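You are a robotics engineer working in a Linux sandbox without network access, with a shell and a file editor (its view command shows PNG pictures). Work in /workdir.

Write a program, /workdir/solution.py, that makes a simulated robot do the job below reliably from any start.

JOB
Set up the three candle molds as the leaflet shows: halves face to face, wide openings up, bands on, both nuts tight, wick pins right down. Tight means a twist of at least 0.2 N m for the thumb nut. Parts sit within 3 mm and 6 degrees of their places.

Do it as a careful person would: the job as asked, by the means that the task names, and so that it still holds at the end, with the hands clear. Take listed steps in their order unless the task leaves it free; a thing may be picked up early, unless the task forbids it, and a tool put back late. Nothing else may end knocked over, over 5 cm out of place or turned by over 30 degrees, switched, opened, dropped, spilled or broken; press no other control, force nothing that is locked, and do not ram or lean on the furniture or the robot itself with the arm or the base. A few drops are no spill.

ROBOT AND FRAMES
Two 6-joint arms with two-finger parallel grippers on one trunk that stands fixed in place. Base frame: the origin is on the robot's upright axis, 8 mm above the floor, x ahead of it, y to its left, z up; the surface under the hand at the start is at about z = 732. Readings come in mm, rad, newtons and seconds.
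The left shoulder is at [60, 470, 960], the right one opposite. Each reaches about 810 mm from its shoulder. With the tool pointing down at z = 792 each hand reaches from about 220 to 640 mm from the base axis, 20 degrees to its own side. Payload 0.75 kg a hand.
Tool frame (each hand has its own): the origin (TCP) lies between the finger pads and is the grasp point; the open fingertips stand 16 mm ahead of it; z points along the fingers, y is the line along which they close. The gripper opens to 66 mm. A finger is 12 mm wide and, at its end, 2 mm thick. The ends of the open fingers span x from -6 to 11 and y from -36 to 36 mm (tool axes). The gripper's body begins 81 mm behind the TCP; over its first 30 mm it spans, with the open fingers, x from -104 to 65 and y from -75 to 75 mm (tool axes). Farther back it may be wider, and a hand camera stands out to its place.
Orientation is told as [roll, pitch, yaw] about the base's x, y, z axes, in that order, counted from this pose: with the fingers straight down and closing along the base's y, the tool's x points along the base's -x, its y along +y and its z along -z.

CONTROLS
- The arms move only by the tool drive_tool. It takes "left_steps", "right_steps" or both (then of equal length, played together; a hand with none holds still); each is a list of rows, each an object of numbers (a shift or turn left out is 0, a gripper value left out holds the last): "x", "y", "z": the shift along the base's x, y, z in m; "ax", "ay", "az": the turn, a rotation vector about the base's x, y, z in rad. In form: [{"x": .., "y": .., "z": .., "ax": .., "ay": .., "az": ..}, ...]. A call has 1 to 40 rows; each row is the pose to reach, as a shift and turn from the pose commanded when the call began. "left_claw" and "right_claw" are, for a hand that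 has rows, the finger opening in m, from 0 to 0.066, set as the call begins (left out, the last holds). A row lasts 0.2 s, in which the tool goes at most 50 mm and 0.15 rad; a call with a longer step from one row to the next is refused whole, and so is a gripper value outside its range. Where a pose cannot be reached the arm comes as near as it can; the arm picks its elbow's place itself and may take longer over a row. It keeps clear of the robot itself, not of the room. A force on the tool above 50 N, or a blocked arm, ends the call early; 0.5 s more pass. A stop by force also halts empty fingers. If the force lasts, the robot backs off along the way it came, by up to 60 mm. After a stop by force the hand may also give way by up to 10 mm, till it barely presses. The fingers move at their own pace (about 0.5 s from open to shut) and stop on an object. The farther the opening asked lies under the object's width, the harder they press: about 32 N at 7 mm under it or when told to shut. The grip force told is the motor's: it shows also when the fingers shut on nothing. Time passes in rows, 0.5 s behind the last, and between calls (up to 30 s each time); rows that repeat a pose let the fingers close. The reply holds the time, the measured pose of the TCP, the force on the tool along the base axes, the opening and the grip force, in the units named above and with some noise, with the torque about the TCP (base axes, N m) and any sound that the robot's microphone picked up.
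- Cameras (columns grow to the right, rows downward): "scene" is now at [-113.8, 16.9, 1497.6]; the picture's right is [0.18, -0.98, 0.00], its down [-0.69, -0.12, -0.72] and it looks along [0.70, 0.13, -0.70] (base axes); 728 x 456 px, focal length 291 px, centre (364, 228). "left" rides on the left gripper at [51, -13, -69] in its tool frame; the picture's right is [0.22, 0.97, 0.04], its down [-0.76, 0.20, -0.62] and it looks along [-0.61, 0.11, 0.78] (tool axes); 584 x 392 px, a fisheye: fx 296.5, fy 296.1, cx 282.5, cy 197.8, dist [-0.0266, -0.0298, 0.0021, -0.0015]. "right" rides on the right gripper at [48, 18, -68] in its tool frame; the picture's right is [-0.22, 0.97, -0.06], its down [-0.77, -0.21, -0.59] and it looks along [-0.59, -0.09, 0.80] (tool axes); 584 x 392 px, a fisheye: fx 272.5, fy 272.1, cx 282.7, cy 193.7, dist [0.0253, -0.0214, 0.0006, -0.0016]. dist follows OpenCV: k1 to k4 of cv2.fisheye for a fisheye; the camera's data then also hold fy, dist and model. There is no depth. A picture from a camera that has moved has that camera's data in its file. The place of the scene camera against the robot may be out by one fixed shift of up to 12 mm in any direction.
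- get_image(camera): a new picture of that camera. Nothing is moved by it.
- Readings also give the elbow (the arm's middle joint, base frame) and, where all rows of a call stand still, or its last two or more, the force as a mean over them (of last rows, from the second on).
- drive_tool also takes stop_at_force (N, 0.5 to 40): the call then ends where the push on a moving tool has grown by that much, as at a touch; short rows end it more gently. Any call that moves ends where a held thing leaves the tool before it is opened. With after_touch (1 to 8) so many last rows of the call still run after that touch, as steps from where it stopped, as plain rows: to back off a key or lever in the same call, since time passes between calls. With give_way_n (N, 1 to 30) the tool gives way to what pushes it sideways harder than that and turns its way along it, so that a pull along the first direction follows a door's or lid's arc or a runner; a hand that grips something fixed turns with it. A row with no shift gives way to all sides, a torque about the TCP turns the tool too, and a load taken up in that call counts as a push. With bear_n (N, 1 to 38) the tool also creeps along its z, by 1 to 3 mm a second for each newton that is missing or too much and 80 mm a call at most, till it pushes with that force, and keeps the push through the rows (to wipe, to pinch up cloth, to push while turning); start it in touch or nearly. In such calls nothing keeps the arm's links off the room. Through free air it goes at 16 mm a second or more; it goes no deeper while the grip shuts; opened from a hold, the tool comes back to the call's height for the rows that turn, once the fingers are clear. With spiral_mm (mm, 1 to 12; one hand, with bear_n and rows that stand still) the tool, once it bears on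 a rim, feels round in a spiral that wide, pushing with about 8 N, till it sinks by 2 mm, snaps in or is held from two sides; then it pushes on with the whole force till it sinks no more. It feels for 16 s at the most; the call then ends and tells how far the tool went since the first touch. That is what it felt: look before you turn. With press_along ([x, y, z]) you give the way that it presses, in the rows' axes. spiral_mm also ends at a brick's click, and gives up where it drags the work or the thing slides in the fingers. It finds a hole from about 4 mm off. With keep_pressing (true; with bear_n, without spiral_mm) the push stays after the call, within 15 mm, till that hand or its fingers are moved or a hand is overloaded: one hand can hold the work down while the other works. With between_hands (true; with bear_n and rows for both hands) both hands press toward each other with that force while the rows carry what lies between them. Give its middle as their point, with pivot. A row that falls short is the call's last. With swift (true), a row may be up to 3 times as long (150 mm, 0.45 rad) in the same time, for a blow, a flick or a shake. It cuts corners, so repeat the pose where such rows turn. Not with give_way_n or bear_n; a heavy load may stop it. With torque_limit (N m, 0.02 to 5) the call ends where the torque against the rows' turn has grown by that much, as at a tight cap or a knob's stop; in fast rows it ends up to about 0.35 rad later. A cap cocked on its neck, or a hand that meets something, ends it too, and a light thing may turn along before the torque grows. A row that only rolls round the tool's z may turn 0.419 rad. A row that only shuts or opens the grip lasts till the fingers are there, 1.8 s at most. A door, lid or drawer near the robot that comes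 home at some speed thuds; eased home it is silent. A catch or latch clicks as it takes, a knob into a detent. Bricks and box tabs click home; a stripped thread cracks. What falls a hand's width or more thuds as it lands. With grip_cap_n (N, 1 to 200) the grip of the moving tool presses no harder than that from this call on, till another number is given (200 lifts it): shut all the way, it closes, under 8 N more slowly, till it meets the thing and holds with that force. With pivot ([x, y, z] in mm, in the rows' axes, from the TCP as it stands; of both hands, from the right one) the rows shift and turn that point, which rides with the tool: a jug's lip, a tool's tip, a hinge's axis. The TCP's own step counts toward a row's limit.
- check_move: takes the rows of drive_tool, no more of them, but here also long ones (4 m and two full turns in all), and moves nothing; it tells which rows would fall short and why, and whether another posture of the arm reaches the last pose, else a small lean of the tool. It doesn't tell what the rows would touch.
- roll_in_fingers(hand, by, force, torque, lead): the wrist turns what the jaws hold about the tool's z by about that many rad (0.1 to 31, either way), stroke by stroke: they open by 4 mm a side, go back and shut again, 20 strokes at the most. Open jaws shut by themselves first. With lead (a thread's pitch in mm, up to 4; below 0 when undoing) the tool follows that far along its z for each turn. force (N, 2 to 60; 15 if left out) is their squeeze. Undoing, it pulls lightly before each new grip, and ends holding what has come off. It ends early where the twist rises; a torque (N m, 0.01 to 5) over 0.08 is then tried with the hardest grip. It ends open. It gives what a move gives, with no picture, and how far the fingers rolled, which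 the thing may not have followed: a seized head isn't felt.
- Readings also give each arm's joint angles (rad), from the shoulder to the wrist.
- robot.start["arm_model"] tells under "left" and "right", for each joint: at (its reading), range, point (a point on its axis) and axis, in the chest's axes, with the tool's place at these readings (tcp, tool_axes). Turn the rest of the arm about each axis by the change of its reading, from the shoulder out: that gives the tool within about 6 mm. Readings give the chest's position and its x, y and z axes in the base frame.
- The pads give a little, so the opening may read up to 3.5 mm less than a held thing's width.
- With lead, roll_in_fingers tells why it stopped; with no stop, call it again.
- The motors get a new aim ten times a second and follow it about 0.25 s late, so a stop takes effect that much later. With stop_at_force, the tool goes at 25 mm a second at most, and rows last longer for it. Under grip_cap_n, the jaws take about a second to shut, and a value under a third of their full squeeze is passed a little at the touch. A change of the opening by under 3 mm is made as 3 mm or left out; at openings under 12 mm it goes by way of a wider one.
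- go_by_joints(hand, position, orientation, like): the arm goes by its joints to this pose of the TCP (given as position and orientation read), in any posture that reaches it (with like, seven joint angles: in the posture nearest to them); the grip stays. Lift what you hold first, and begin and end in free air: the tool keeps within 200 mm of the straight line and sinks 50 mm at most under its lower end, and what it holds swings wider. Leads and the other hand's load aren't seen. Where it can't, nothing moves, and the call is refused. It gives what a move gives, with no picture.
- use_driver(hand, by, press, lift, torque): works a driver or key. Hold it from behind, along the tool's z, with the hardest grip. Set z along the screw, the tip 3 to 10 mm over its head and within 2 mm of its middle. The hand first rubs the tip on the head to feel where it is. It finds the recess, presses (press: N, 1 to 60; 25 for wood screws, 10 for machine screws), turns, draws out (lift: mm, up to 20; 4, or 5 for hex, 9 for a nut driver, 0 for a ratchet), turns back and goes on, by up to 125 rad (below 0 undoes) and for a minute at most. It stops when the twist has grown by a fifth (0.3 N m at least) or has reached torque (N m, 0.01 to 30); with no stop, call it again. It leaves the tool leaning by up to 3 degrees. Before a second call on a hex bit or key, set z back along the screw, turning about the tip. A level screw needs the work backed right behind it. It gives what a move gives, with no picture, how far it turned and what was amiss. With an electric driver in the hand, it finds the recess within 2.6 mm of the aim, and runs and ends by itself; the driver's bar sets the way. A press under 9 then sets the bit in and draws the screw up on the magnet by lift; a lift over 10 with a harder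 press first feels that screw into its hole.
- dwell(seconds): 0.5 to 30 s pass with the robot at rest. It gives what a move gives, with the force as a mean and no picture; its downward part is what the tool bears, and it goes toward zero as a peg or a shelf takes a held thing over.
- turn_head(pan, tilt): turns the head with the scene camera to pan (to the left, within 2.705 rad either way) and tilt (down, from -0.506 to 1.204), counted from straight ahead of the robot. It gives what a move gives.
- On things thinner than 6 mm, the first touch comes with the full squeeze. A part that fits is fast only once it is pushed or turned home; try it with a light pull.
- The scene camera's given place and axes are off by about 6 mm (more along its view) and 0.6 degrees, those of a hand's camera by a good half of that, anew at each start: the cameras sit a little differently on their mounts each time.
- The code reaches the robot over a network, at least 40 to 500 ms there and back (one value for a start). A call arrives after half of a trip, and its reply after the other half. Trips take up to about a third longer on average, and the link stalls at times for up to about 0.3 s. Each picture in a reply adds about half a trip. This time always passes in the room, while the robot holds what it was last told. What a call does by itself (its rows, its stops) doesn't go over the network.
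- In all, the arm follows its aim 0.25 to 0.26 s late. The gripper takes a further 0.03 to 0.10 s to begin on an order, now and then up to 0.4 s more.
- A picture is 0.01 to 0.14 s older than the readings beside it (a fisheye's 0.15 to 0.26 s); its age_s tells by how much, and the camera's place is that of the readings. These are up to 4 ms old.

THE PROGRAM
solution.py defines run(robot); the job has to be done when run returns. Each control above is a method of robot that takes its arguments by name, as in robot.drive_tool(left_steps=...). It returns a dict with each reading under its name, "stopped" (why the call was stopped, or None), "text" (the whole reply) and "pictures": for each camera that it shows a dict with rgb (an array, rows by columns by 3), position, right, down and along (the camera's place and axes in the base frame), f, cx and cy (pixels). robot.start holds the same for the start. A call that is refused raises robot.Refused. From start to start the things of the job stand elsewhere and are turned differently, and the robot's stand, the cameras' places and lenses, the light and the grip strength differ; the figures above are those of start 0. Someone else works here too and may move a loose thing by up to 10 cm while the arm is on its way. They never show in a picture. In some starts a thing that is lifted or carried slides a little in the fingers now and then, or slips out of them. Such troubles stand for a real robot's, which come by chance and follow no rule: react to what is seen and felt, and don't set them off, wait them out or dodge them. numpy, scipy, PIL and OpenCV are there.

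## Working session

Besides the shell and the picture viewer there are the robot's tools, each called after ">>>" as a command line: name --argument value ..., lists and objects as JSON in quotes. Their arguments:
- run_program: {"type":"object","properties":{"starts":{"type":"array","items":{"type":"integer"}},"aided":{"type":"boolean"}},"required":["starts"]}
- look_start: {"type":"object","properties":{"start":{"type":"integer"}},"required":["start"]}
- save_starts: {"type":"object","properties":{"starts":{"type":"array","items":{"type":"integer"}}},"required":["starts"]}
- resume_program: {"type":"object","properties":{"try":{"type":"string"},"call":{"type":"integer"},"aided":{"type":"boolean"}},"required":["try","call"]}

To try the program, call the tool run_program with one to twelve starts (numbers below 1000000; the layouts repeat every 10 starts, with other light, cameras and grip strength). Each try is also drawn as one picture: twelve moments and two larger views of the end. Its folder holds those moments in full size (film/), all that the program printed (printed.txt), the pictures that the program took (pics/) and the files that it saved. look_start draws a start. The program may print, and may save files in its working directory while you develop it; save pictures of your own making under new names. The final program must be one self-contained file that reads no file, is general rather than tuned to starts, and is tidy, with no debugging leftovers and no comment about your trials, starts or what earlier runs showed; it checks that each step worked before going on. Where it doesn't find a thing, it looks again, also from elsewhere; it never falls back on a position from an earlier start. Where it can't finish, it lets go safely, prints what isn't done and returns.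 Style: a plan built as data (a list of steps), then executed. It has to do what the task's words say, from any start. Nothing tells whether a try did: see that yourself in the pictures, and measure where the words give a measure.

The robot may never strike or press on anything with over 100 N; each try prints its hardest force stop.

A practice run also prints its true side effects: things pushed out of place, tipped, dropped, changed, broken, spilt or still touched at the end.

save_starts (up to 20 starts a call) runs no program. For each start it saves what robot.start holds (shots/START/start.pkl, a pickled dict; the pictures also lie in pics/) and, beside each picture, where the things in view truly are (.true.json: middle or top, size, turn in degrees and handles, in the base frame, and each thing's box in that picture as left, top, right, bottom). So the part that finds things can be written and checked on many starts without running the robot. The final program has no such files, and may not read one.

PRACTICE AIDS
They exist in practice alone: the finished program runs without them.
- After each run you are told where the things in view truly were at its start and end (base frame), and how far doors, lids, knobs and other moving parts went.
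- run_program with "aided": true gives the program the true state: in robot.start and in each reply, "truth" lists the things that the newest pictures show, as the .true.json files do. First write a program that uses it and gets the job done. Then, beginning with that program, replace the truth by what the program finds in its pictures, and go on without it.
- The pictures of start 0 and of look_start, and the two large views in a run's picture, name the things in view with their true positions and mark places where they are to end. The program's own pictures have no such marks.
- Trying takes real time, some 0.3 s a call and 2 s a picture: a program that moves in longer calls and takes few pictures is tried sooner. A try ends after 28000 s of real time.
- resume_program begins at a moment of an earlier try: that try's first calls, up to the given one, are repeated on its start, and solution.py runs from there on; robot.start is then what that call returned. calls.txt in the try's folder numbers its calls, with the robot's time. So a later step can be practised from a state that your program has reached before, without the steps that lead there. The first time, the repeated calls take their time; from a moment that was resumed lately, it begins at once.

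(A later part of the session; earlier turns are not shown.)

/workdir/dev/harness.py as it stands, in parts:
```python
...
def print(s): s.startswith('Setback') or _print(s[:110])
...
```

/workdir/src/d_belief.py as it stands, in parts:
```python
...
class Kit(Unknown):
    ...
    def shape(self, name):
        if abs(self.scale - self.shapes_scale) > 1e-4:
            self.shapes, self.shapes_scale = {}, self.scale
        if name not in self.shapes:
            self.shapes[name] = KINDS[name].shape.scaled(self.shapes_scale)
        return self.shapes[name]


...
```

>>> run_program --starts '[112,113,114,115,116,117,118,119,120,121]'

```text
start 112: the program ran to its end; ended at 2424 s after 1105 calls; force stops 0; side effects: none; picture: runs/050_start112/film.png
truly, at the start (base frame, mm): mold base middle [549.0, -9.0, 814.0], turned -86.0 degrees; mold half middle [262.0, 206.0, 784.0], turned 0.0 degrees; mold half middle [416.0, 225.0, 784.0], turned 128.0 degrees; mold half middle [429.0, 415.0, 784.0], turned -92.0 degrees; mold half middle [719.0, 194.0, 784.0], turned 141.0 degrees; mold half middle [709.0, 273.0, 784.0], turned -76.0 degrees; mold half middle [281.0, 93.0, 784.0], turned -101.0 degrees; mold band middle [523.0, -273.0, 754.0], turned 32.0 degrees; wick pin middle [595.0, -290.0, 817.0], turned -88.0 degrees; mold band middle [526.0, -359.0, 754.0], turned 78.0 degrees; wick pin middle [597.0, -352.0, 817.0], turned -88.0 degrees; mold band middle [496.0, -447.0, 754.0], turned 122.0 degrees; wick pin middle [598.0, -413.0, 817.0], turned -88.0 degrees; pouring plate middle [456.0, 26.0, 764.0], turned 105.0 degrees; pin bridge middle [364.0, -127.0, 757.0], turned -100.0 degrees; thumb nut middle [477.0, -305.0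, 754.0], turned 95.0 degrees
truly, at the end (base frame, mm): mold base middle [262.0, 8.0, 814.0], turned -90.0 degrees; mold half middle [250.0, 95.0, 793.0], turned 90.0 degrees; mold half middle [273.0, 94.0, 793.0], turned -90.0 degrees; mold half middle [274.0, -79.0, 793.0], turned -90.0 degrees; mold half middle [251.0, -79.0, 793.0], turned 90.0 degrees; mold half middle [250.0, 8.0, 793.0], turned 90.0 degrees; mold half middle [273.0, 8.0, 793.0], turned -90.0 degrees; mold band middle [262.0, 7.0, 821.0], turned 90.0 degrees; wick pin middle [263.0, -79.0, 819.0], turned 147.0 degrees; mold band middle [263.0, -78.0, 821.0], turned -90.0 degrees; wick pin middle [262.0, 7.0, 819.0], turned 100.0 degrees; mold band middle [261.0, 94.0, 821.0], turned 90.0 degrees; wick pin middle [262.0, 94.0, 819.0], turned 99.0 degrees; pouring plate middle [262.0, 7.0, 843.0], turned 90.0 degrees; pin bridge middle [262.0, 7.0, 860.0], turned 90.0 degrees; thumb nut middle [262.0, -130.0, 880.0], turned 77.0 degrees
Setback in 'stand the middle front half against it': something is in the fingers' way
Setback in 'slide the right band on': the band isn't where it was
The molds are set up.

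start 113: the program ran to its end; ended at 2458 s after 1023 calls; force stops 0; side effects: none; picture: runs/050_start113/film.png
truly, at the start (base frame, mm): mold base middle [568.0, 20.0, 815.0], turned -86.0 degrees; mold half middle [741.0, 288.0, 786.0], turned 16.0 degrees; mold half middle [677.0, 63.0, 786.0], turned 120.0 degrees; mold half middle [460.0, 380.0, 786.0], turned 176.0 degrees; mold half middle [712.0, 343.0, 786.0], turned -170.0 degrees; mold half middle [575.0, 493.0, 786.0], turned 16.0 degrees; mold half middle [430.0, 272.0, 786.0], turned -22.0 degrees; mold band middle [517.0, -232.0, 755.0], turned 42.0 degrees; wick pin middle [590.0, -243.0, 818.0], turned -83.0 degrees; mold band middle [515.0, -309.0, 755.0], turned -159.0 degrees; wick pin middle [598.0, -304.0, 818.0], turned -83.0 degrees; mold band middle [487.0, -425.0, 753.0], turned -168.0 degrees; wick pin middle [606.0, -364.0, 818.0], turned -83.0 degrees; pouring plate middle [490.0, -15.0, 765.0], turned -82.0 degrees; pin bridge middle [327.0, 113.0, 753.0], turned 80.0 degrees; thumb nut middle [481.0, -257.0, 755.0], turned 123.0 degrees
truly, at the end (base frame, mm): mold base middle [264.0, 12.0, 815.0], turned -92.0 degrees; mold half middle [253.0, 12.0, 794.0], turned 88.0 degrees; mold half middle [251.0, -74.0, 794.0], turned 89.0 degrees; mold half middle [273.0, -74.0, 794.0], turned -92.0 degrees; mold half middle [255.0, 99.0, 794.0], turned 89.0 degrees; mold half middle [276.0, 11.0, 794.0], turned -92.0 degrees; mold half middle [278.0, 98.0, 794.0], turned -91.0 degrees; mold band middle [264.0, 12.0, 822.0], turned -92.0 degrees; wick pin middle [262.0, -74.0, 820.0], turned -115.0 degrees; mold band middle [262.0, -73.0, 822.0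], turned 89.0 degrees; wick pin middle [266.0, 99.0, 820.0], turned 66.0 degrees; mold band middle [267.0, 99.0, 822.0], turned 88.0 degrees; wick pin middle [264.0, 12.0, 820.0], turned 88.0 degrees; pouring plate middle [264.0, 11.0, 843.0], turned -91.0 degrees; pin bridge middle [264.0, 11.0, 861.0], turned -92.0 degrees; thumb nut middle [260.0, -125.0, 881.0], turned -78.0 degrees
Setback in 'slide the middle band on': the band has slipped out
The molds are set up.

start 114: the program ran to its end; ended at 2770 s after 1219 calls; force stops 0; side effects: none; picture: runs/050_start114/film.png
truly, at the start (base frame, mm): mold base middle [533.0, 200.0, 810.0], turned -84.0 degrees; mold half middle [330.0, 487.0, 781.0], turned -77.0 degrees; mold half middle [635.0, 493.0, 781.0], turned -51.0 degrees; mold half middle [432.0, 429.0, 789.0], turned -100.0 degrees; mold half middle [308.0, 334.0, 781.0], turned -77.0 degrees; mold half middle [663.0, 616.0, 781.0], turned -116.0 degrees; mold half middle [591.0, 268.0, 781.0], turned 100.0 degrees; mold band middle [556.0, -18.0, 751.0], turned -133.0 degrees; wick pin middle [607.0, -23.0, 813.0], turned -86.0 degrees; mold band middle [532.0, -82.0, 751.0], turned 164.0 degrees; wick pin middle [611.0, -83.0, 813.0], turned -86.0 degrees; mold band middle [612.0, -276.0, 743.0], turned 31.0 degrees; wick pin middle [615.0, -142.0, 813.0], turned -86.0 degrees; pouring plate middle [417.0, 182.0, 761.0], turned -105.0 degrees; pin bridge middle [296.0, 60.0, 749.0], turned -71.0 degrees; thumb nut middle [409.0, -32.0, 743.0], turned -7.0 degrees
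truly, at the end (base frame, mm): mold base middle [269.0, 14.0, 810.0], turned -91.0 degrees; mold half middle [259.0, 99.0, 789.0], turned 89.0 degrees; mold half middle [257.0, -70.0, 789.0], turned 89.0 degrees; mold half middle [279.0, -70.0, 789.0], turned -91.0 degrees; mold half middle [281.0, 14.0, 789.0], turned -91.0 degrees; mold half middle [258.0, 15.0, 789.0], turned 89.0 degrees; mold half middle [282.0, 99.0, 789.0], turned -91.0 degrees; mold band middle [269.0, -70.0, 817.0], turned -91.0 degrees; wick pin middle [269.0, -70.0, 814.0], turned -12.0 degrees; mold band middle [270.0, 14.0, 817.0], turned -91.0 degrees; wick pin middle [272.0, 100.0, 814.0], turned -31.0 degrees; mold band middle [271.0, 99.0, 817.0], turned 89.0 degrees; wick pin middle [271.0, 15.0, 814.0], turned -76.0 degrees; pouring plate middle [270.0, 14.0, 837.0], turned 89.0 degrees; pin bridge middle [270.0, 15.0, 854.0], turned 89.0 degrees; thumb nut middle [267.0, -120.0, 874.0], turned 157.0 degrees
Setback in 'set the left nut on its stud': something is in the fingers' way
Setback in 'set the left nut on its stud': something is in the fingers' way
The molds are set up.

start 115: the program ran to its end; ended at 2401 s after 1032 calls; force stops 0; side effects: none; picture: runs/050_start115/film.png
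truly, at the start (base frame, mm): mold base middle [546.0, 67.0, 805.0], turned -93.0 degrees; mold half middle [325.0, 392.0, 778.0], turned -158.0 degrees; mold half middle [449.0, 591.0, 778.0], turned -2.0 degrees; mold half middle [359.0, 243.0, 778.0], turned -175.0 degrees; mold half middle [566.0, 446.0, 785.0], turned -61.0 degrees; mold half middle [639.0, 79.0, 778.0], turned -146.0 degrees; mold half middle [433.0, 278.0, 778.0], turned 176.0 degrees; mold band middle [538.0, -162.0, 749.0], turned 104.0 degrees; wick pin middle [590.0, -187.0, 807.0], turned -94.0 degrees; mold band middle [534.0, -257.0, 749.0], turned 76.0 degrees; wick pin middle [585.0, -243.0, 807.0], turned -94.0 degrees; mold band middle [577.0, -358.0, 747.0], turned 112.0 degrees; wick pin middle [581.0, -299.0, 807.0], turned -94.0 degrees; pouring plate middle [462.0, 56.0, 761.0], turned -91.0 degrees; pin bridge middle [317.0, 20.0, 748.0], turned -85.0 degrees; thumb nut middle [427.0, -181.0, 742.0], turned -109.0 degrees
truly, at the end (base frame, mm): mold base middle [264.0, 17.0, 805.0], turned -90.0 degrees; mold half middle [275.0, 16.0, 785.0], turned -90.0 degrees; mold half middle [253.0, 96.0, 785.0], turned 90.0 degrees; mold half middle [253.0, 16.0, 785.0], turned 90.0 degrees; mold half middle [275.0, -63.0, 785.0], turned -90.0 degrees; mold half middle [254.0, -63.0, 785.0], turned 90.0 degrees; mold half middle [274.0, 96.0, 785.0], turned -90.0 degrees; mold band middle [264.0, -63.0, 811.0], turned 90.0 degrees; wick pin middle [265.0, -63.0, 809.0], turned 41.0 degrees; mold band middle [264.0, 17.0, 811.0], turned -90.0 degrees; wick pin middle [265.0, 18.0, 809.0], turned -35.0 degrees; mold band middle [264.0, 97.0, 811.0], turned 91.0 degrees; wick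 pin middle [263.0, 97.0, 809.0], turned 80.0 degrees; pouring plate middle [263.0, 16.0, 831.0], turned -90.0 degrees; pin bridge middle [264.0, 18.0, 847.0], turned 90.0 degrees; thumb nut middle [263.0, 143.0, 865.0], turned 0.0 degrees
The molds are set up.

start 116: the program ran to its end; ended at 2453 s after 1026 calls; force stops 0; side effects: none; picture: runs/050_start116/film.png
truly, at the start (base frame, mm): mold base middle [579.0, 121.0, 824.0], turned -104.0 degrees; mold half middle [455.0, 452.0, 795.0], turned -137.0 degrees; mold half middle [421.0, 292.0, 795.0], turned -24.0 degrees; mold half middle [519.0, -277.0, 803.0], turned -95.0 degrees; mold half middle [418.0, 542.0, 795.0], turned 173.0 degrees; mold half middle [683.0, 166.0, 795.0], turned 31.0 degrees; mold half middle [762.0, 318.0, 795.0], turned -12.0 degrees; mold band middle [564.0, 494.0, 765.0], turned -76.0 degrees; mold band middle [583.0, 393.0, 765.0], turned -100.0 degrees; wick pin middle [635.0, 426.0, 827.0], turned -83.0 degrees; mold band middle [521.0, -382.0, 757.0], turned -110.0 degrees; wick pin middle [642.0, 366.0, 827.0], turned -83.0 degrees; pouring plate middle [451.0, 104.0, 775.0], turned 106.0 degrees; pin bridge middle [349.0, 27.0, 767.0], turned -98.0 degrees; thumb nut middle [453.0, -172.0, 757.0], turned -177.0 degrees; thumb nut middle [517.0, 337.0, 765.0], turned -20.0 degrees
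truly, at the end (base frame, mm): mold base middle [269.0, 14.0, 824.0], turned -91.0 degrees; mold half middle [282.0, 99.0, 803.0], turned -91.0 degrees; mold half middle [281.0, 14.0, 803.0], turned -91.0 degrees; mold half middle [279.0, -72.0, 803.0], turned -91.0 degrees; mold half middle [260.0, 99.0, 803.0], turned 89.0 degrees; mold half middle [259.0, 14.0, 803.0], turned 89.0 degrees; mold half middle [257.0, -72.0, 803.0], turned 89.0 degrees; mold band middle [271.0, 98.0, 831.0], turned 89.0 degrees; wick pin middle [268.0, -73.0, 829.0], turned -13.0 degrees; mold band middle [268.0, -73.0, 831.0], turned -91.0 degrees; wick pin middle [269.0, 12.0, 829.0], turned -8.0 degrees; mold band middle [269.0, 14.0, 831.0], turned -91.0 degrees; wick pin middle [271.0, 98.0, 829.0], turned 6.0 degrees; pouring plate middle [270.0, 13.0, 852.0], turned 89.0 degrees; pin bridge middle [269.0, 13.0, 869.0], turned 89.0 degrees; thumb nut middle [268.0, -122.0, 890.0], turned -165.0 degrees
Setback in 'slide the left band on': the band isn't where it was
The molds are set up.

start 117: the program ran to its end; ended at 2495 s after 1126 calls; force stops 0; side effects: none; picture: runs/050_start117/film.png
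truly, at the start (base frame, mm): mold base middle [592.0, 153.0, 827.0], turned -101.0 degrees; mold half middle [703.0, 459.0, 796.0], turned 76.0 degrees; mold half middle [341.0, 423.0, 796.0], turned -3.0 degrees; mold half middle [295.0, 128.0, 796.0], turned -135.0 degrees; mold half middle [634.0, 543.0, 804.0], turned -94.0 degrees; mold half middle [780.0, 437.0, 796.0], turned 80.0 degrees; mold half middle [432.0, 398.0, 796.0], turned 142.0 degrees; mold band middle [532.0, -97.0, 763.0], turned 43.0 degrees; wick pin middle [612.0, -89.0, 830.0], turned -75.0 degrees; mold band middle [558.0, -170.0, 763.0], turned 94.0 degrees; wick pin middle [628.0, -151.0, 830.0], turned -75.0 degrees; mold band middle [525.0, -319.0, 760.0], turned 20.0 degrees; wick pin middle [645.0, -213.0, 830.0], turned -75.0 degrees; pouring plate middle [472.0, 160.0, 773.0], turned 92.0 degrees; pin bridge middle [400.0, 128.0, 768.0], turned 100.0 degrees; thumb nut middle [484.0, -149.0, 763.0], turned 142.0 degrees
truly, at the end (base frame, mm): mold base middle [257.0, 10.0, 827.0], turned -91.0 degrees; mold half middle [272.0, 101.0, 804.0], turned -91.0 degrees; mold half middle [270.0, 10.0, 804.0], turned -91.0 degrees; mold half middle [248.0, 102.0, 804.0], turned 89.0 degrees; mold half middle [246.0, 10.0, 804.0], turned 89.0 degrees; mold half middle [245.0, -81.0, 804.0], turned 89.0 degrees; mold half middle [268.0, -81.0, 804.0], turned -91.0 degrees; mold band middle [258.0, 10.0, 834.0], turned 89.0 degrees; wick pin middle [257.0, -81.0, 832.0], turned -105.0 degrees; mold band middle [257.0, -80.0, 834.0], turned 89.0 degrees; wick pin middle [260.0, 100.0, 832.0], turned 9.0 degrees; mold band middle [260.0, 102.0, 834.0], turned -91.0 degrees; wick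 pin middle [259.0, 9.0, 832.0], turned -47.0 degrees; pouring plate middle [258.0, 10.0, 857.0], turned 89.0 degrees; pin bridge middle [258.0, 9.0, 875.0], turned -91.0 degrees; thumb nut middle [255.0, -135.0, 896.0], turned 81.0 degrees
Setback in 'stand the right front half against it': another part has left its seat
The molds are set up.

start 118: the program ran to its end; ended at 2525 s after 1141 calls; force stops 0; side effects: none; picture: runs/050_start118/film.png
truly, at the start (base frame, mm): mold base middle [635.0, 86.0, 822.0], turned 90.0 degrees; mold half middle [613.0, 574.0, 792.0], turned 164.0 degrees; mold half middle [768.0, 416.0, 792.0], turned -89.0 degrees; mold half middle [414.0, 198.0, 792.0], turned -94.0 degrees; mold half middle [681.0, 377.0, 792.0], turned -103.0 degrees; mold half middle [411.0, 309.0, 792.0], turned -110.0 degrees; mold half middle [401.0, 373.0, 792.0], turned 167.0 degrees; mold band middle [575.0, -164.0, 761.0], turned 147.0 degrees; wick pin middle [672.0, -176.0, 825.0], turned -91.0 degrees; mold band middle [610.0, -258.0, 761.0], turned 95.0 degrees; wick pin middle [672.0, -238.0, 825.0], turned -91.0 degrees; mold band middle [561.0, -346.0, 761.0], turned 94.0 degrees; wick pin middle [671.0, -300.0, 825.0], turned -91.0 degrees; pouring plate middle [485.0, 82.0, 771.0], turned -83.0 degrees; pin bridge middle [364.0, -50.0, 759.0], turned -86.0 degrees; thumb nut middle [550.0, -216.0, 761.0], turned -112.0 degrees
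truly, at the end (base frame, mm): mold base middle [268.0, 19.0, 822.0], turned 90.0 degrees; mold half middle [280.0, 20.0, 800.0], turned -90.0 degrees; mold half middle [257.0, 20.0, 800.0], turned 90.0 degrees; mold half middle [257.0, -68.0, 800.0], turned 90.0 degrees; mold half middle [257.0, 107.0, 800.0], turned 90.0 degrees; mold half middle [280.0, -69.0, 800.0], turned -90.0 degrees; mold half middle [280.0, 107.0, 800.0], turned -90.0 degrees; mold band middle [268.0, -68.0, 829.0], turned -90.0 degrees; wick pin middle [269.0, -68.0, 827.0], turned -87.0 degrees; mold band middle [268.0, 20.0, 829.0], turned 90.0 degrees; wick pin middle [269.0, 19.0, 827.0], turned -79.0 degrees; mold band middle [269.0, 108.0, 829.0], turned 90.0 degrees; wick pin middle [270.0, 109.0, 827.0], turned 13.0 degrees; pouring plate middle [268.0, 19.0, 851.0], turned 90.0 degrees; pin bridge middle [269.0, 20.0, 868.0], turned 90.0 degrees; thumb nut middle [267.0, -120.0, 889.0], turned 96.0 degrees
Setback in 'stand the left front half against it': the half has slipped out
Setback in 'stand the right front half against it': the half has slipped out
The molds are set up.

start 119: the program ran to its end; ended at 2575 s after 1169 calls; force stops 0; side effects: none; picture: runs/050_start119/film.png
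truly, at the start (base frame, mm): mold base middle [578.0, 53.0, 816.0], turned -91.0 degrees; mold half middle [791.0, 422.0, 788.0], turned -16.0 degrees; mold half middle [365.0, 325.0, 788.0], turned 56.0 degrees; mold half middle [438.0, 277.0, 788.0], turned -133.0 degrees; mold half middle [776.0, 251.0, 788.0], turned -57.0 degrees; mold half middle [669.0, 67.0, 788.0], turned 64.0 degrees; mold half middle [325.0, 171.0, 788.0], turned -139.0 degrees; mold band middle [476.0, -219.0, 758.0], turned -62.0 degrees; wick pin middle [585.0, -227.0, 819.0], turned -81.0 degrees; mold band middle [534.0, -296.0, 758.0], turned -167.0 degrees; wick pin middle [594.0, -286.0, 819.0], turned -81.0 degrees; mold band middle [533.0, -414.0, 756.0], turned 126.0 degrees; wick pin middle [603.0, -345.0, 819.0], turned -81.0 degrees; pouring plate middle [482.0, 22.0, 768.0], turned -86.0 degrees; pin bridge middle [392.0, 42.0, 763.0], turned 98.0 degrees; thumb nut middle [311.0, -101.0, 750.0], turned 0.0 degrees
truly, at the end (base frame, mm): mold base middle [257.0, 14.0, 816.0], turned -90.0 degrees; mold half middle [247.0, 97.0, 795.0], turned 90.0 degrees; mold half middle [269.0, -71.0, 795.0], turned -90.0 degrees; mold half middle [269.0, 13.0, 795.0], turned -90.0 degrees; mold half middle [247.0, -71.0, 795.0], turned 90.0 degrees; mold half middle [247.0, 13.0, 795.0], turned 90.0 degrees; mold half middle [269.0, 97.0, 795.0], turned -90.0 degrees; mold band middle [259.0, 98.0, 823.0], turned 90.0 degrees; wick pin middle [257.0, 14.0, 821.0], turned -46.0 degrees; mold band middle [257.0, -70.0, 823.0], turned 90.0 degrees; wick pin middle [258.0, 97.0, 821.0], turned 82.0 degrees; mold band middle [258.0, 14.0, 823.0], turned -90.0 degrees; wick pin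 middle [257.0, -71.0, 821.0], turned 19.0 degrees; pouring plate middle [258.0, 13.0, 844.0], turned -90.0 degrees; pin bridge middle [258.0, 13.0, 861.0], turned -90.0 degrees; thumb nut middle [257.0, 147.0, 880.0], turned 96.0 degrees
Setback in 'stand the left front half against it': the half has slipped out
Setback in 'stand the left front half against it': the half has slipped out
Setback in 'slide the right band on': the band has slipped out
The molds are set up.

start 120: the program ran to its end; ended at 2904 s after 1221 calls; force stops 0; side effects: none; picture: runs/050_start120/film.png
truly, at the start (base frame, mm): mold base middle [582.0, 75.0, 803.0], turned -92.0 degrees; mold half middle [728.0, 307.0, 775.0], turned -81.0 degrees; mold half middle [488.0, 536.0, 775.0], turned 11.0 degrees; mold half middle [490.0, 269.0, 775.0], turned -49.0 degrees; mold half middle [728.0, 394.0, 775.0], turned -105.0 degrees; mold half middle [416.0, 403.0, 775.0], turned -94.0 degrees; mold half middle [429.0, 338.0, 775.0], turned -24.0 degrees; mold band middle [528.0, -135.0, 747.0], turned 62.0 degrees; wick pin middle [608.0, -167.0, 806.0], turned -91.0 degrees; mold band middle [529.0, -225.0, 747.0], turned -69.0 degrees; wick pin middle [631.0, -218.0, 806.0], turned -80.0 degrees; mold band middle [500.0, -392.0, 739.0], turned 105.0 degrees; wick pin middle [640.0, -274.0, 806.0], turned -100.0 degrees; pouring plate middle [440.0, 36.0, 757.0], turned 85.0 degrees; pin bridge middle [372.0, 61.0, 752.0], turned 84.0 degrees; thumb nut middle [424.0, -155.0, 739.0], turned 19.0 degrees
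truly, at the end (base frame, mm): mold base middle [262.0, 22.0, 803.0], turned -89.0 degrees; mold half middle [253.0, -60.0, 783.0], turned 91.0 degrees; mold half middle [275.0, -60.0, 783.0], turned -89.0 degrees; mold half middle [273.0, 22.0, 783.0], turned -89.0 degrees; mold half middle [252.0, 21.0, 783.0], turned 91.0 degrees; mold half middle [250.0, 103.0, 783.0], turned 91.0 degrees; mold half middle [272.0, 104.0, 783.0], turned -89.0 degrees; mold band middle [264.0, -59.0, 810.0], turned -89.0 degrees; wick pin middle [262.0, 104.0, 808.0], turned 20.0 degrees; mold band middle [261.0, 104.0, 810.0], turned 91.0 degrees; wick pin middle [262.0, 23.0, 808.0], turned -49.0 degrees; mold band middle [262.0, 22.0, 810.0], turned 91.0 degrees; wick pin middle [265.0, -59.0, 808.0], turned -168.0 degrees; pouring plate middle [263.0, 21.0, 830.0], turned 91.0 degrees; pin bridge middle [263.0, 22.0, 846.0], turned 91.0 degrees; thumb nut middle [260.0, 151.0, 866.0], turned 30.0 degrees
Setback in 'bring the base within reach': the bridge has slipped out
Setback in 'set the pin bridge on the plate': there is no clear way for the hand
Setback in 'set the pin bridge on the plate': the bridge can't be put there as it is held
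Setback in 'set the pin bridge on the plate': the bridge isn't where it was
Setback in 'tighten the left nut': something is in the hand's way
The molds are set up.

start 121: the program ran to its end; ended at 2832 s after 1136 calls; force stops 0; side effects: none; picture: runs/050_start121/film.png
truly, at the start (base frame, mm): mold base middle [636.0, 99.0, 805.0], turned -91.0 degrees; mold half middle [696.0, 346.0, 775.0], turned 50.0 degrees; mold half middle [421.0, 347.0, 775.0], turned -164.0 degrees; mold half middle [440.0, 438.0, 775.0], turned 122.0 degrees; mold half middle [604.0, 499.0, 783.0], turned -88.0 degrees; mold half middle [471.0, 579.0, 775.0], turned 158.0 degrees; mold half middle [722.0, 479.0, 775.0], turned 131.0 degrees; mold band middle [504.0, -142.0, 745.0], turned -165.0 degrees; wick pin middle [604.0, -153.0, 807.0], turned -85.0 degrees; mold band middle [547.0, -227.0, 745.0], turned 73.0 degrees; wick pin middle [609.0, -213.0, 807.0], turned -85.0 degrees; mold band middle [571.0, -333.0, 744.0], turned -164.0 degrees; wick pin middle [615.0, -273.0, 807.0], turned -85.0 degrees; pouring plate middle [479.0, 130.0, 755.0], turned 70.0 degrees; pin bridge middle [420.0, 158.0, 750.0], turned 63.0 degrees; thumb nut middle [406.0, -108.0, 737.0], turned -180.0 degrees
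truly, at the end (base frame, mm): mold base middle [268.0, 15.0, 805.0], turned -91.0 degrees; mold half middle [259.0, 100.0, 783.0], turned 89.0 degrees; mold half middle [281.0, 100.0, 783.0], turned -91.0 degrees; mold half middle [279.0, 15.0, 783.0], turned -91.0 degrees; mold half middle [256.0, -69.0, 783.0], turned 89.0 degrees; mold half middle [278.0, -70.0, 783.0], turned -91.0 degrees; mold half middle [257.0, 16.0, 783.0], turned 89.0 degrees; mold band middle [268.0, 16.0, 811.0], turned -92.0 degrees; wick pin middle [265.0, -70.0, 809.0], turned -67.0 degrees; mold band middle [267.0, -69.0, 811.0], turned -91.0 degrees; wick pin middle [268.0, 17.0, 809.0], turned -69.0 degrees; mold band middle [270.0, 101.0, 811.0], turned -91.0 degrees; wick pin middle [271.0, 101.0, 809.0], turned 56.0 degrees; pouring plate middle [268.0, 16.0, 833.0], turned -91.0 degrees; pin bridge middle [268.0, 16.0, 850.0], turned -91.0 degrees; thumb nut middle [271.0, 151.0, 870.0], turned 100.0 degrees
Setback in 'stand the right rear half in the base': the half has slipped out
Setback in 'set the pin bridge on the plate': the bridge has slipped out
The molds are set up.
```

View /workdir/runs/050_start120/film.png

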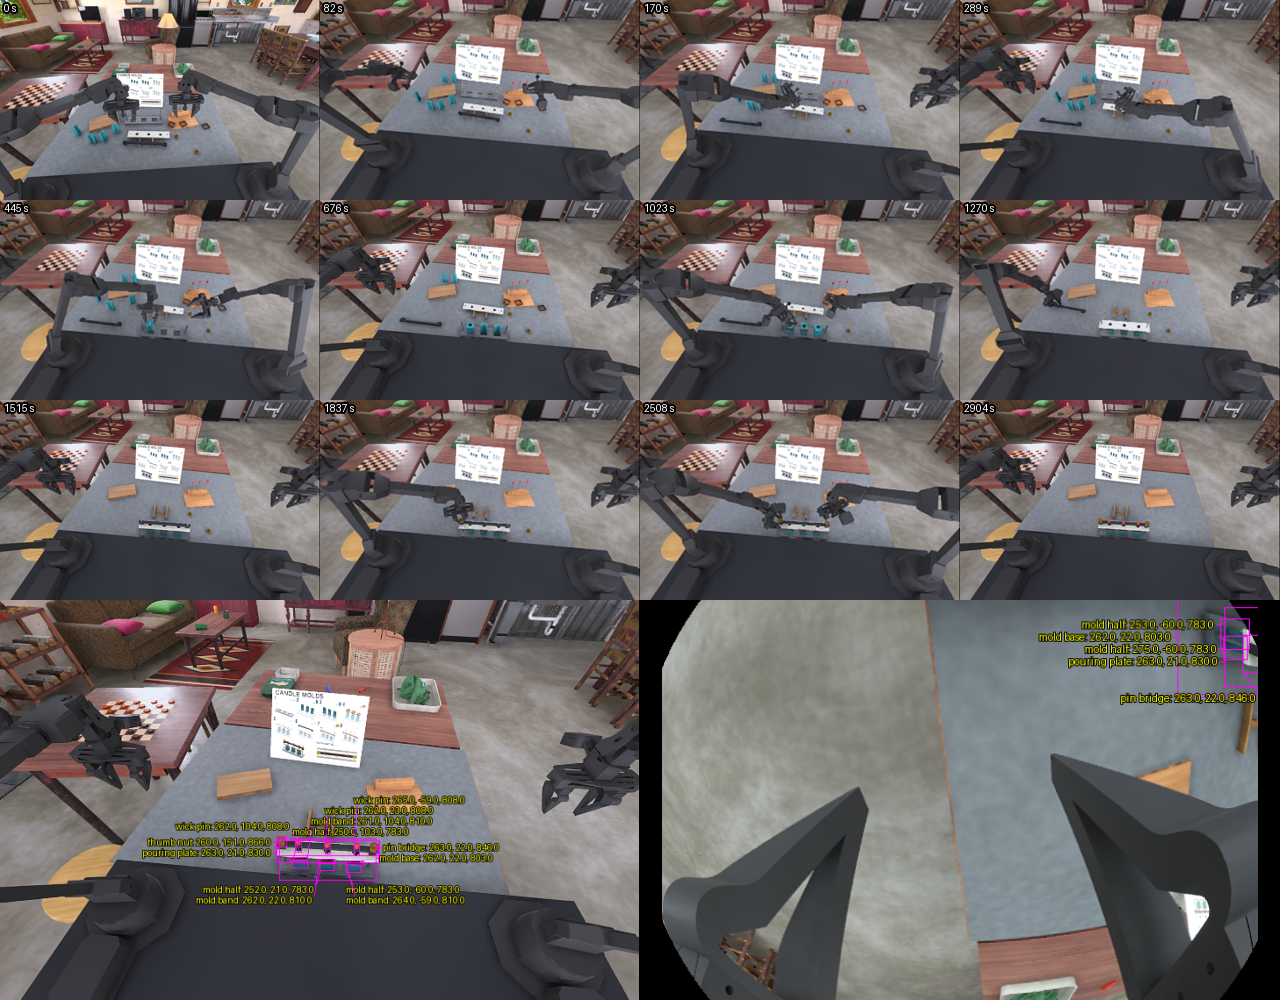

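```bash
cd /workdir; ls runs/050_start120 runs/050_start120/film; ls runs/050_start120/pics | tail -8; cat runs/050_start120/printed.txt; tail -5 runs/050_start120/calls.txt
```

```text
runs/050_start120:
calls.txt
film
film.png
pics
printed.txt
solution.py

runs/050_start120/film:
00_0s.png
01_82s.png
02_170s.png
03_289s.png
04_445s.png
05_676s.png
06_1023s.png
07_1270s.png
08_1515s.png
09_1837s.png
10_2508s.png
11_2904s.png
923_right.json
923_right.png
951_right.json
951_right.png
955_right.json
955_right.png
984_right.json
984_right.png
Setback in 'bring the base within reach': the bridge has slipped out
Setback in 'set the pin bridge on the plate': there is no clear way for the hand
Setback in 'set the pin bridge on the plate': the bridge can't be put there as it is held
Setback in 'set the pin bridge on the plate': the bridge isn't where it was
Setback in 'tighten the left nut': something is in the hand's way
The molds are set up.
1217 2893.9 s drive_tool
1218 2894.1 s get_image
1219 2898.0 s drive_tool
1220 2898.1 s get_image
1221 2903.9 s drive_tool
```

```bash
cd /workdir; cat > dev/t_ends.py <<'E'
import sys,glob,cv2,numpy as np,json,re
run=sys.argv[1]
tiles=[]
for d in sorted(glob.glob(f'runs/{run}_start*')):
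    f=sorted(glob.glob(d+'/film/*.png'))[-1]
    im=cv2.imread(f); h,w=im.shape[:2]
    c=im[int(h*.53):int(h*.75),int(w*.36):int(w*.66)]
    c=cv2.resize(c,(640,294),interpolation=cv2.INTER_CUBIC)
    cv2.putText(c,d[-3:],(5,25),0,.8,(0,255,255),2)
    tiles.append(c)
while len(tiles)%2: tiles.append(tiles[0]*0)
cv2.imwrite('v/ends.png',np.vstack([np.hstack(tiles[i:i+2]) for i in range(0,len(tiles),2)]))
print(im.shape)
E
python3 dev/t_ends.py 050
```

```text
(400, 640, 3)
```

View /workdir/v/ends.png

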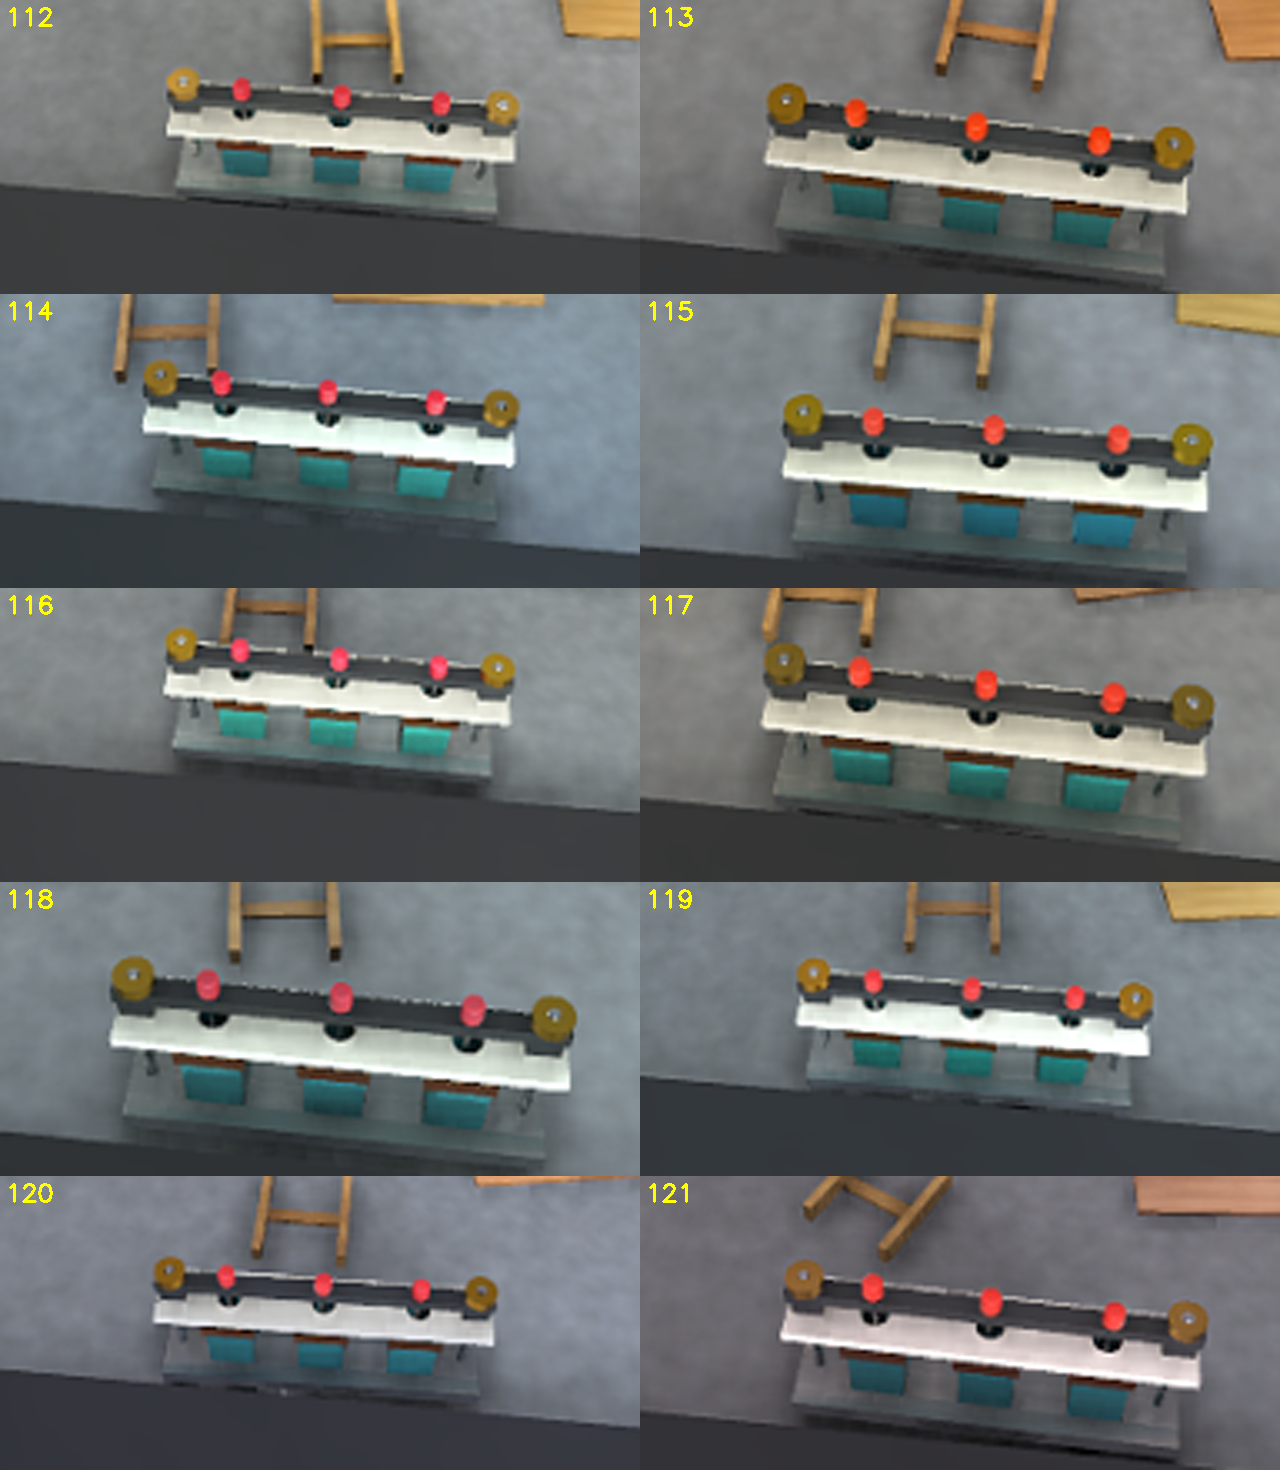

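```bash
cd /workdir; wc -c src/*; cat src/k_plan.py; sed -n 1,40p src/a_geometry.py
```

```text
  5568 src/a_geometry.py
 10435 src/b_shapes.py
 15822 src/c_vision.py
  6814 src/d_belief.py
  7340 src/e_arms.py
 12905 src/f_scene.py
 12279 src/g_room.py
 12829 src/h_rig.py
 16062 src/i_hands.py
 35740 src/j_job.py
  3199 src/k_plan.py
138993 total
# --------------------------------------------------------------------------
# The plan, in the leaflet's order, and its execution
# --------------------------------------------------------------------------

Step = namedtuple("Step", "title action seat", defaults=[None])
MOLDS = dict(zip(("left", "middle", "right"), SOCKETS))
NUTS = {side: Seat("nut", (x, 0, 140.4), 0, 7.6) for side, x in zip(HANDS, STUDS)}
PLAN = [
    Step("find the parts", Job.survey),
    Step("bring the base within reach", Job.bring_base),
    *(Step(f"stand the {mold} rear half in the base", Job.fit, Seat("half", (x, 9.8, 8), 0, 12, (-7, -7, 3)))
      for mold, x in MOLDS.items()),
    *(Step(f"stand the {mold} front half against it", Job.fit, Seat("half", (x, -9.5, 8), 180, 12, (-10, 0, 0)))
      for mold, x in MOLDS.items()),
    *(Step(f"slide the {mold} band on", Job.fit, Seat("band", (x, 0, 74), 0, 24)) for mold, x in MOLDS.items()),
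    Step("lay the pouring plate over the studs", Job.fit, Seat("plate", (0, 0, 98), 0, 50)),
    Step("set the pin bridge on the plate", Job.fit, Seat("bridge", (0, 0, 106), 0, 42)),
    Step("set the left nut on its stud", Job.fit, NUTS["left"]),
    Step("run the left nut down", Job.run_down, NUTS["left"]),
    Step("set the right nut on its stud", Job.fit, NUTS["right"]),
    Step("run the right nut down", Job.run_down, NUTS["right"]),
    Step("bring the right nut onto the bridge", Job.touch_down, NUTS["right"]),
    Step("tighten the left nut", Job.tighten, NUTS["left"]),
    Step("tighten the right nut", Job.tighten, NUTS["right"]),
    Step("check that the left nut is still tight", Job.tighten, NUTS["left"]),
    *(Step(f"push the {mold} wick pin right down", Job.fit, Seat("pin", (x, 0, 10), 0, 122))
      for mold, x in MOLDS.items()),
]
TRIES_PER_STEP, SETBACKS_IN_ALL = 12, 50


def still_holds(step, job):
    if step.action is Job.bring_base:
        return bool(job.seated()) or job.base_within_reach()
    return step.seat is None or job.occupant(step.seat) is not None


def run(robot):
    job, done, setbacks, failed = Job(robot), set(), Counter(), None
    job, done = restore(job, done)  # DEV
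    while max(setbacks.values(), default=0) < TRIES_PER_STEP and sum(setbacks.values()) < SETBACKS_IN_ALL:
        step = failed
        try:
            if failed:
                job.recover(setbacks[failed])
            done = {step for step in done if still_holds(step, job)}
            step = next((step for step in PLAN if step not in done), None)
            if step is None:
                break
            begin(job, step, done)  # DEV
            step.action(job, *[step.seat] * bool(step.seat))
            done.add(step)
            failed, job.snags, job.poor_views = None, [], []
        except (Trouble, ValueError, robot.Refused) as trouble:
            print(f"Setback in '{step.title}': {trouble}")
            note('SETBACK', _tb.format_exc(limit=-3) if isinstance(trouble, ValueError) else trouble)  # DEV
            setbacks[step] += 1
            failed = step
    job.withdraw()
    left = [step.title for step in PLAN if step not in done]
    print("Not done: " + "; ".join(left) if left else "The molds are set up.")
"""Sets up three candle molds: halves, bands, pouring plate, pin bridge, thumb nuts and wick pins.

Parts are found by fitting their outlines to the pictures, and one filter keeps their places together with the
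arms' errors. The steps are listed in PLAN, at the end of the file; run() carries them out and redoes what fails.
"""

import itertools
from collections import Counter, namedtuple
from contextlib import suppress
from functools import lru_cache

import cv2
import numpy as np
from scipy import ndimage
from scipy.linalg import block_diag
from scipy.spatial import ConvexHull, cKDTree

# --------------------------------------------------------------------------
# Poses (4 x 4 matrices, mm) and arm kinematics
# --------------------------------------------------------------------------

DEG = np.pi / 180
X, Y, Z = np.eye(3)
HANDS = ("left", "right")
TABLE_ROUGHLY = 736
TOOL_DOWN = np.diag([-1.0, 1.0, -1.0])
norm = np.linalg.norm
chance = np.random.default_rng(0)


def unit(v):
    v = np.asarray(v, float)
    return v / np.maximum(norm(v, axis=-1, keepdims=True), 1e-12)


def rot(vector):
    return cv2.Rodrigues(np.array(vector, float))[0]


def rotvec(R):
```

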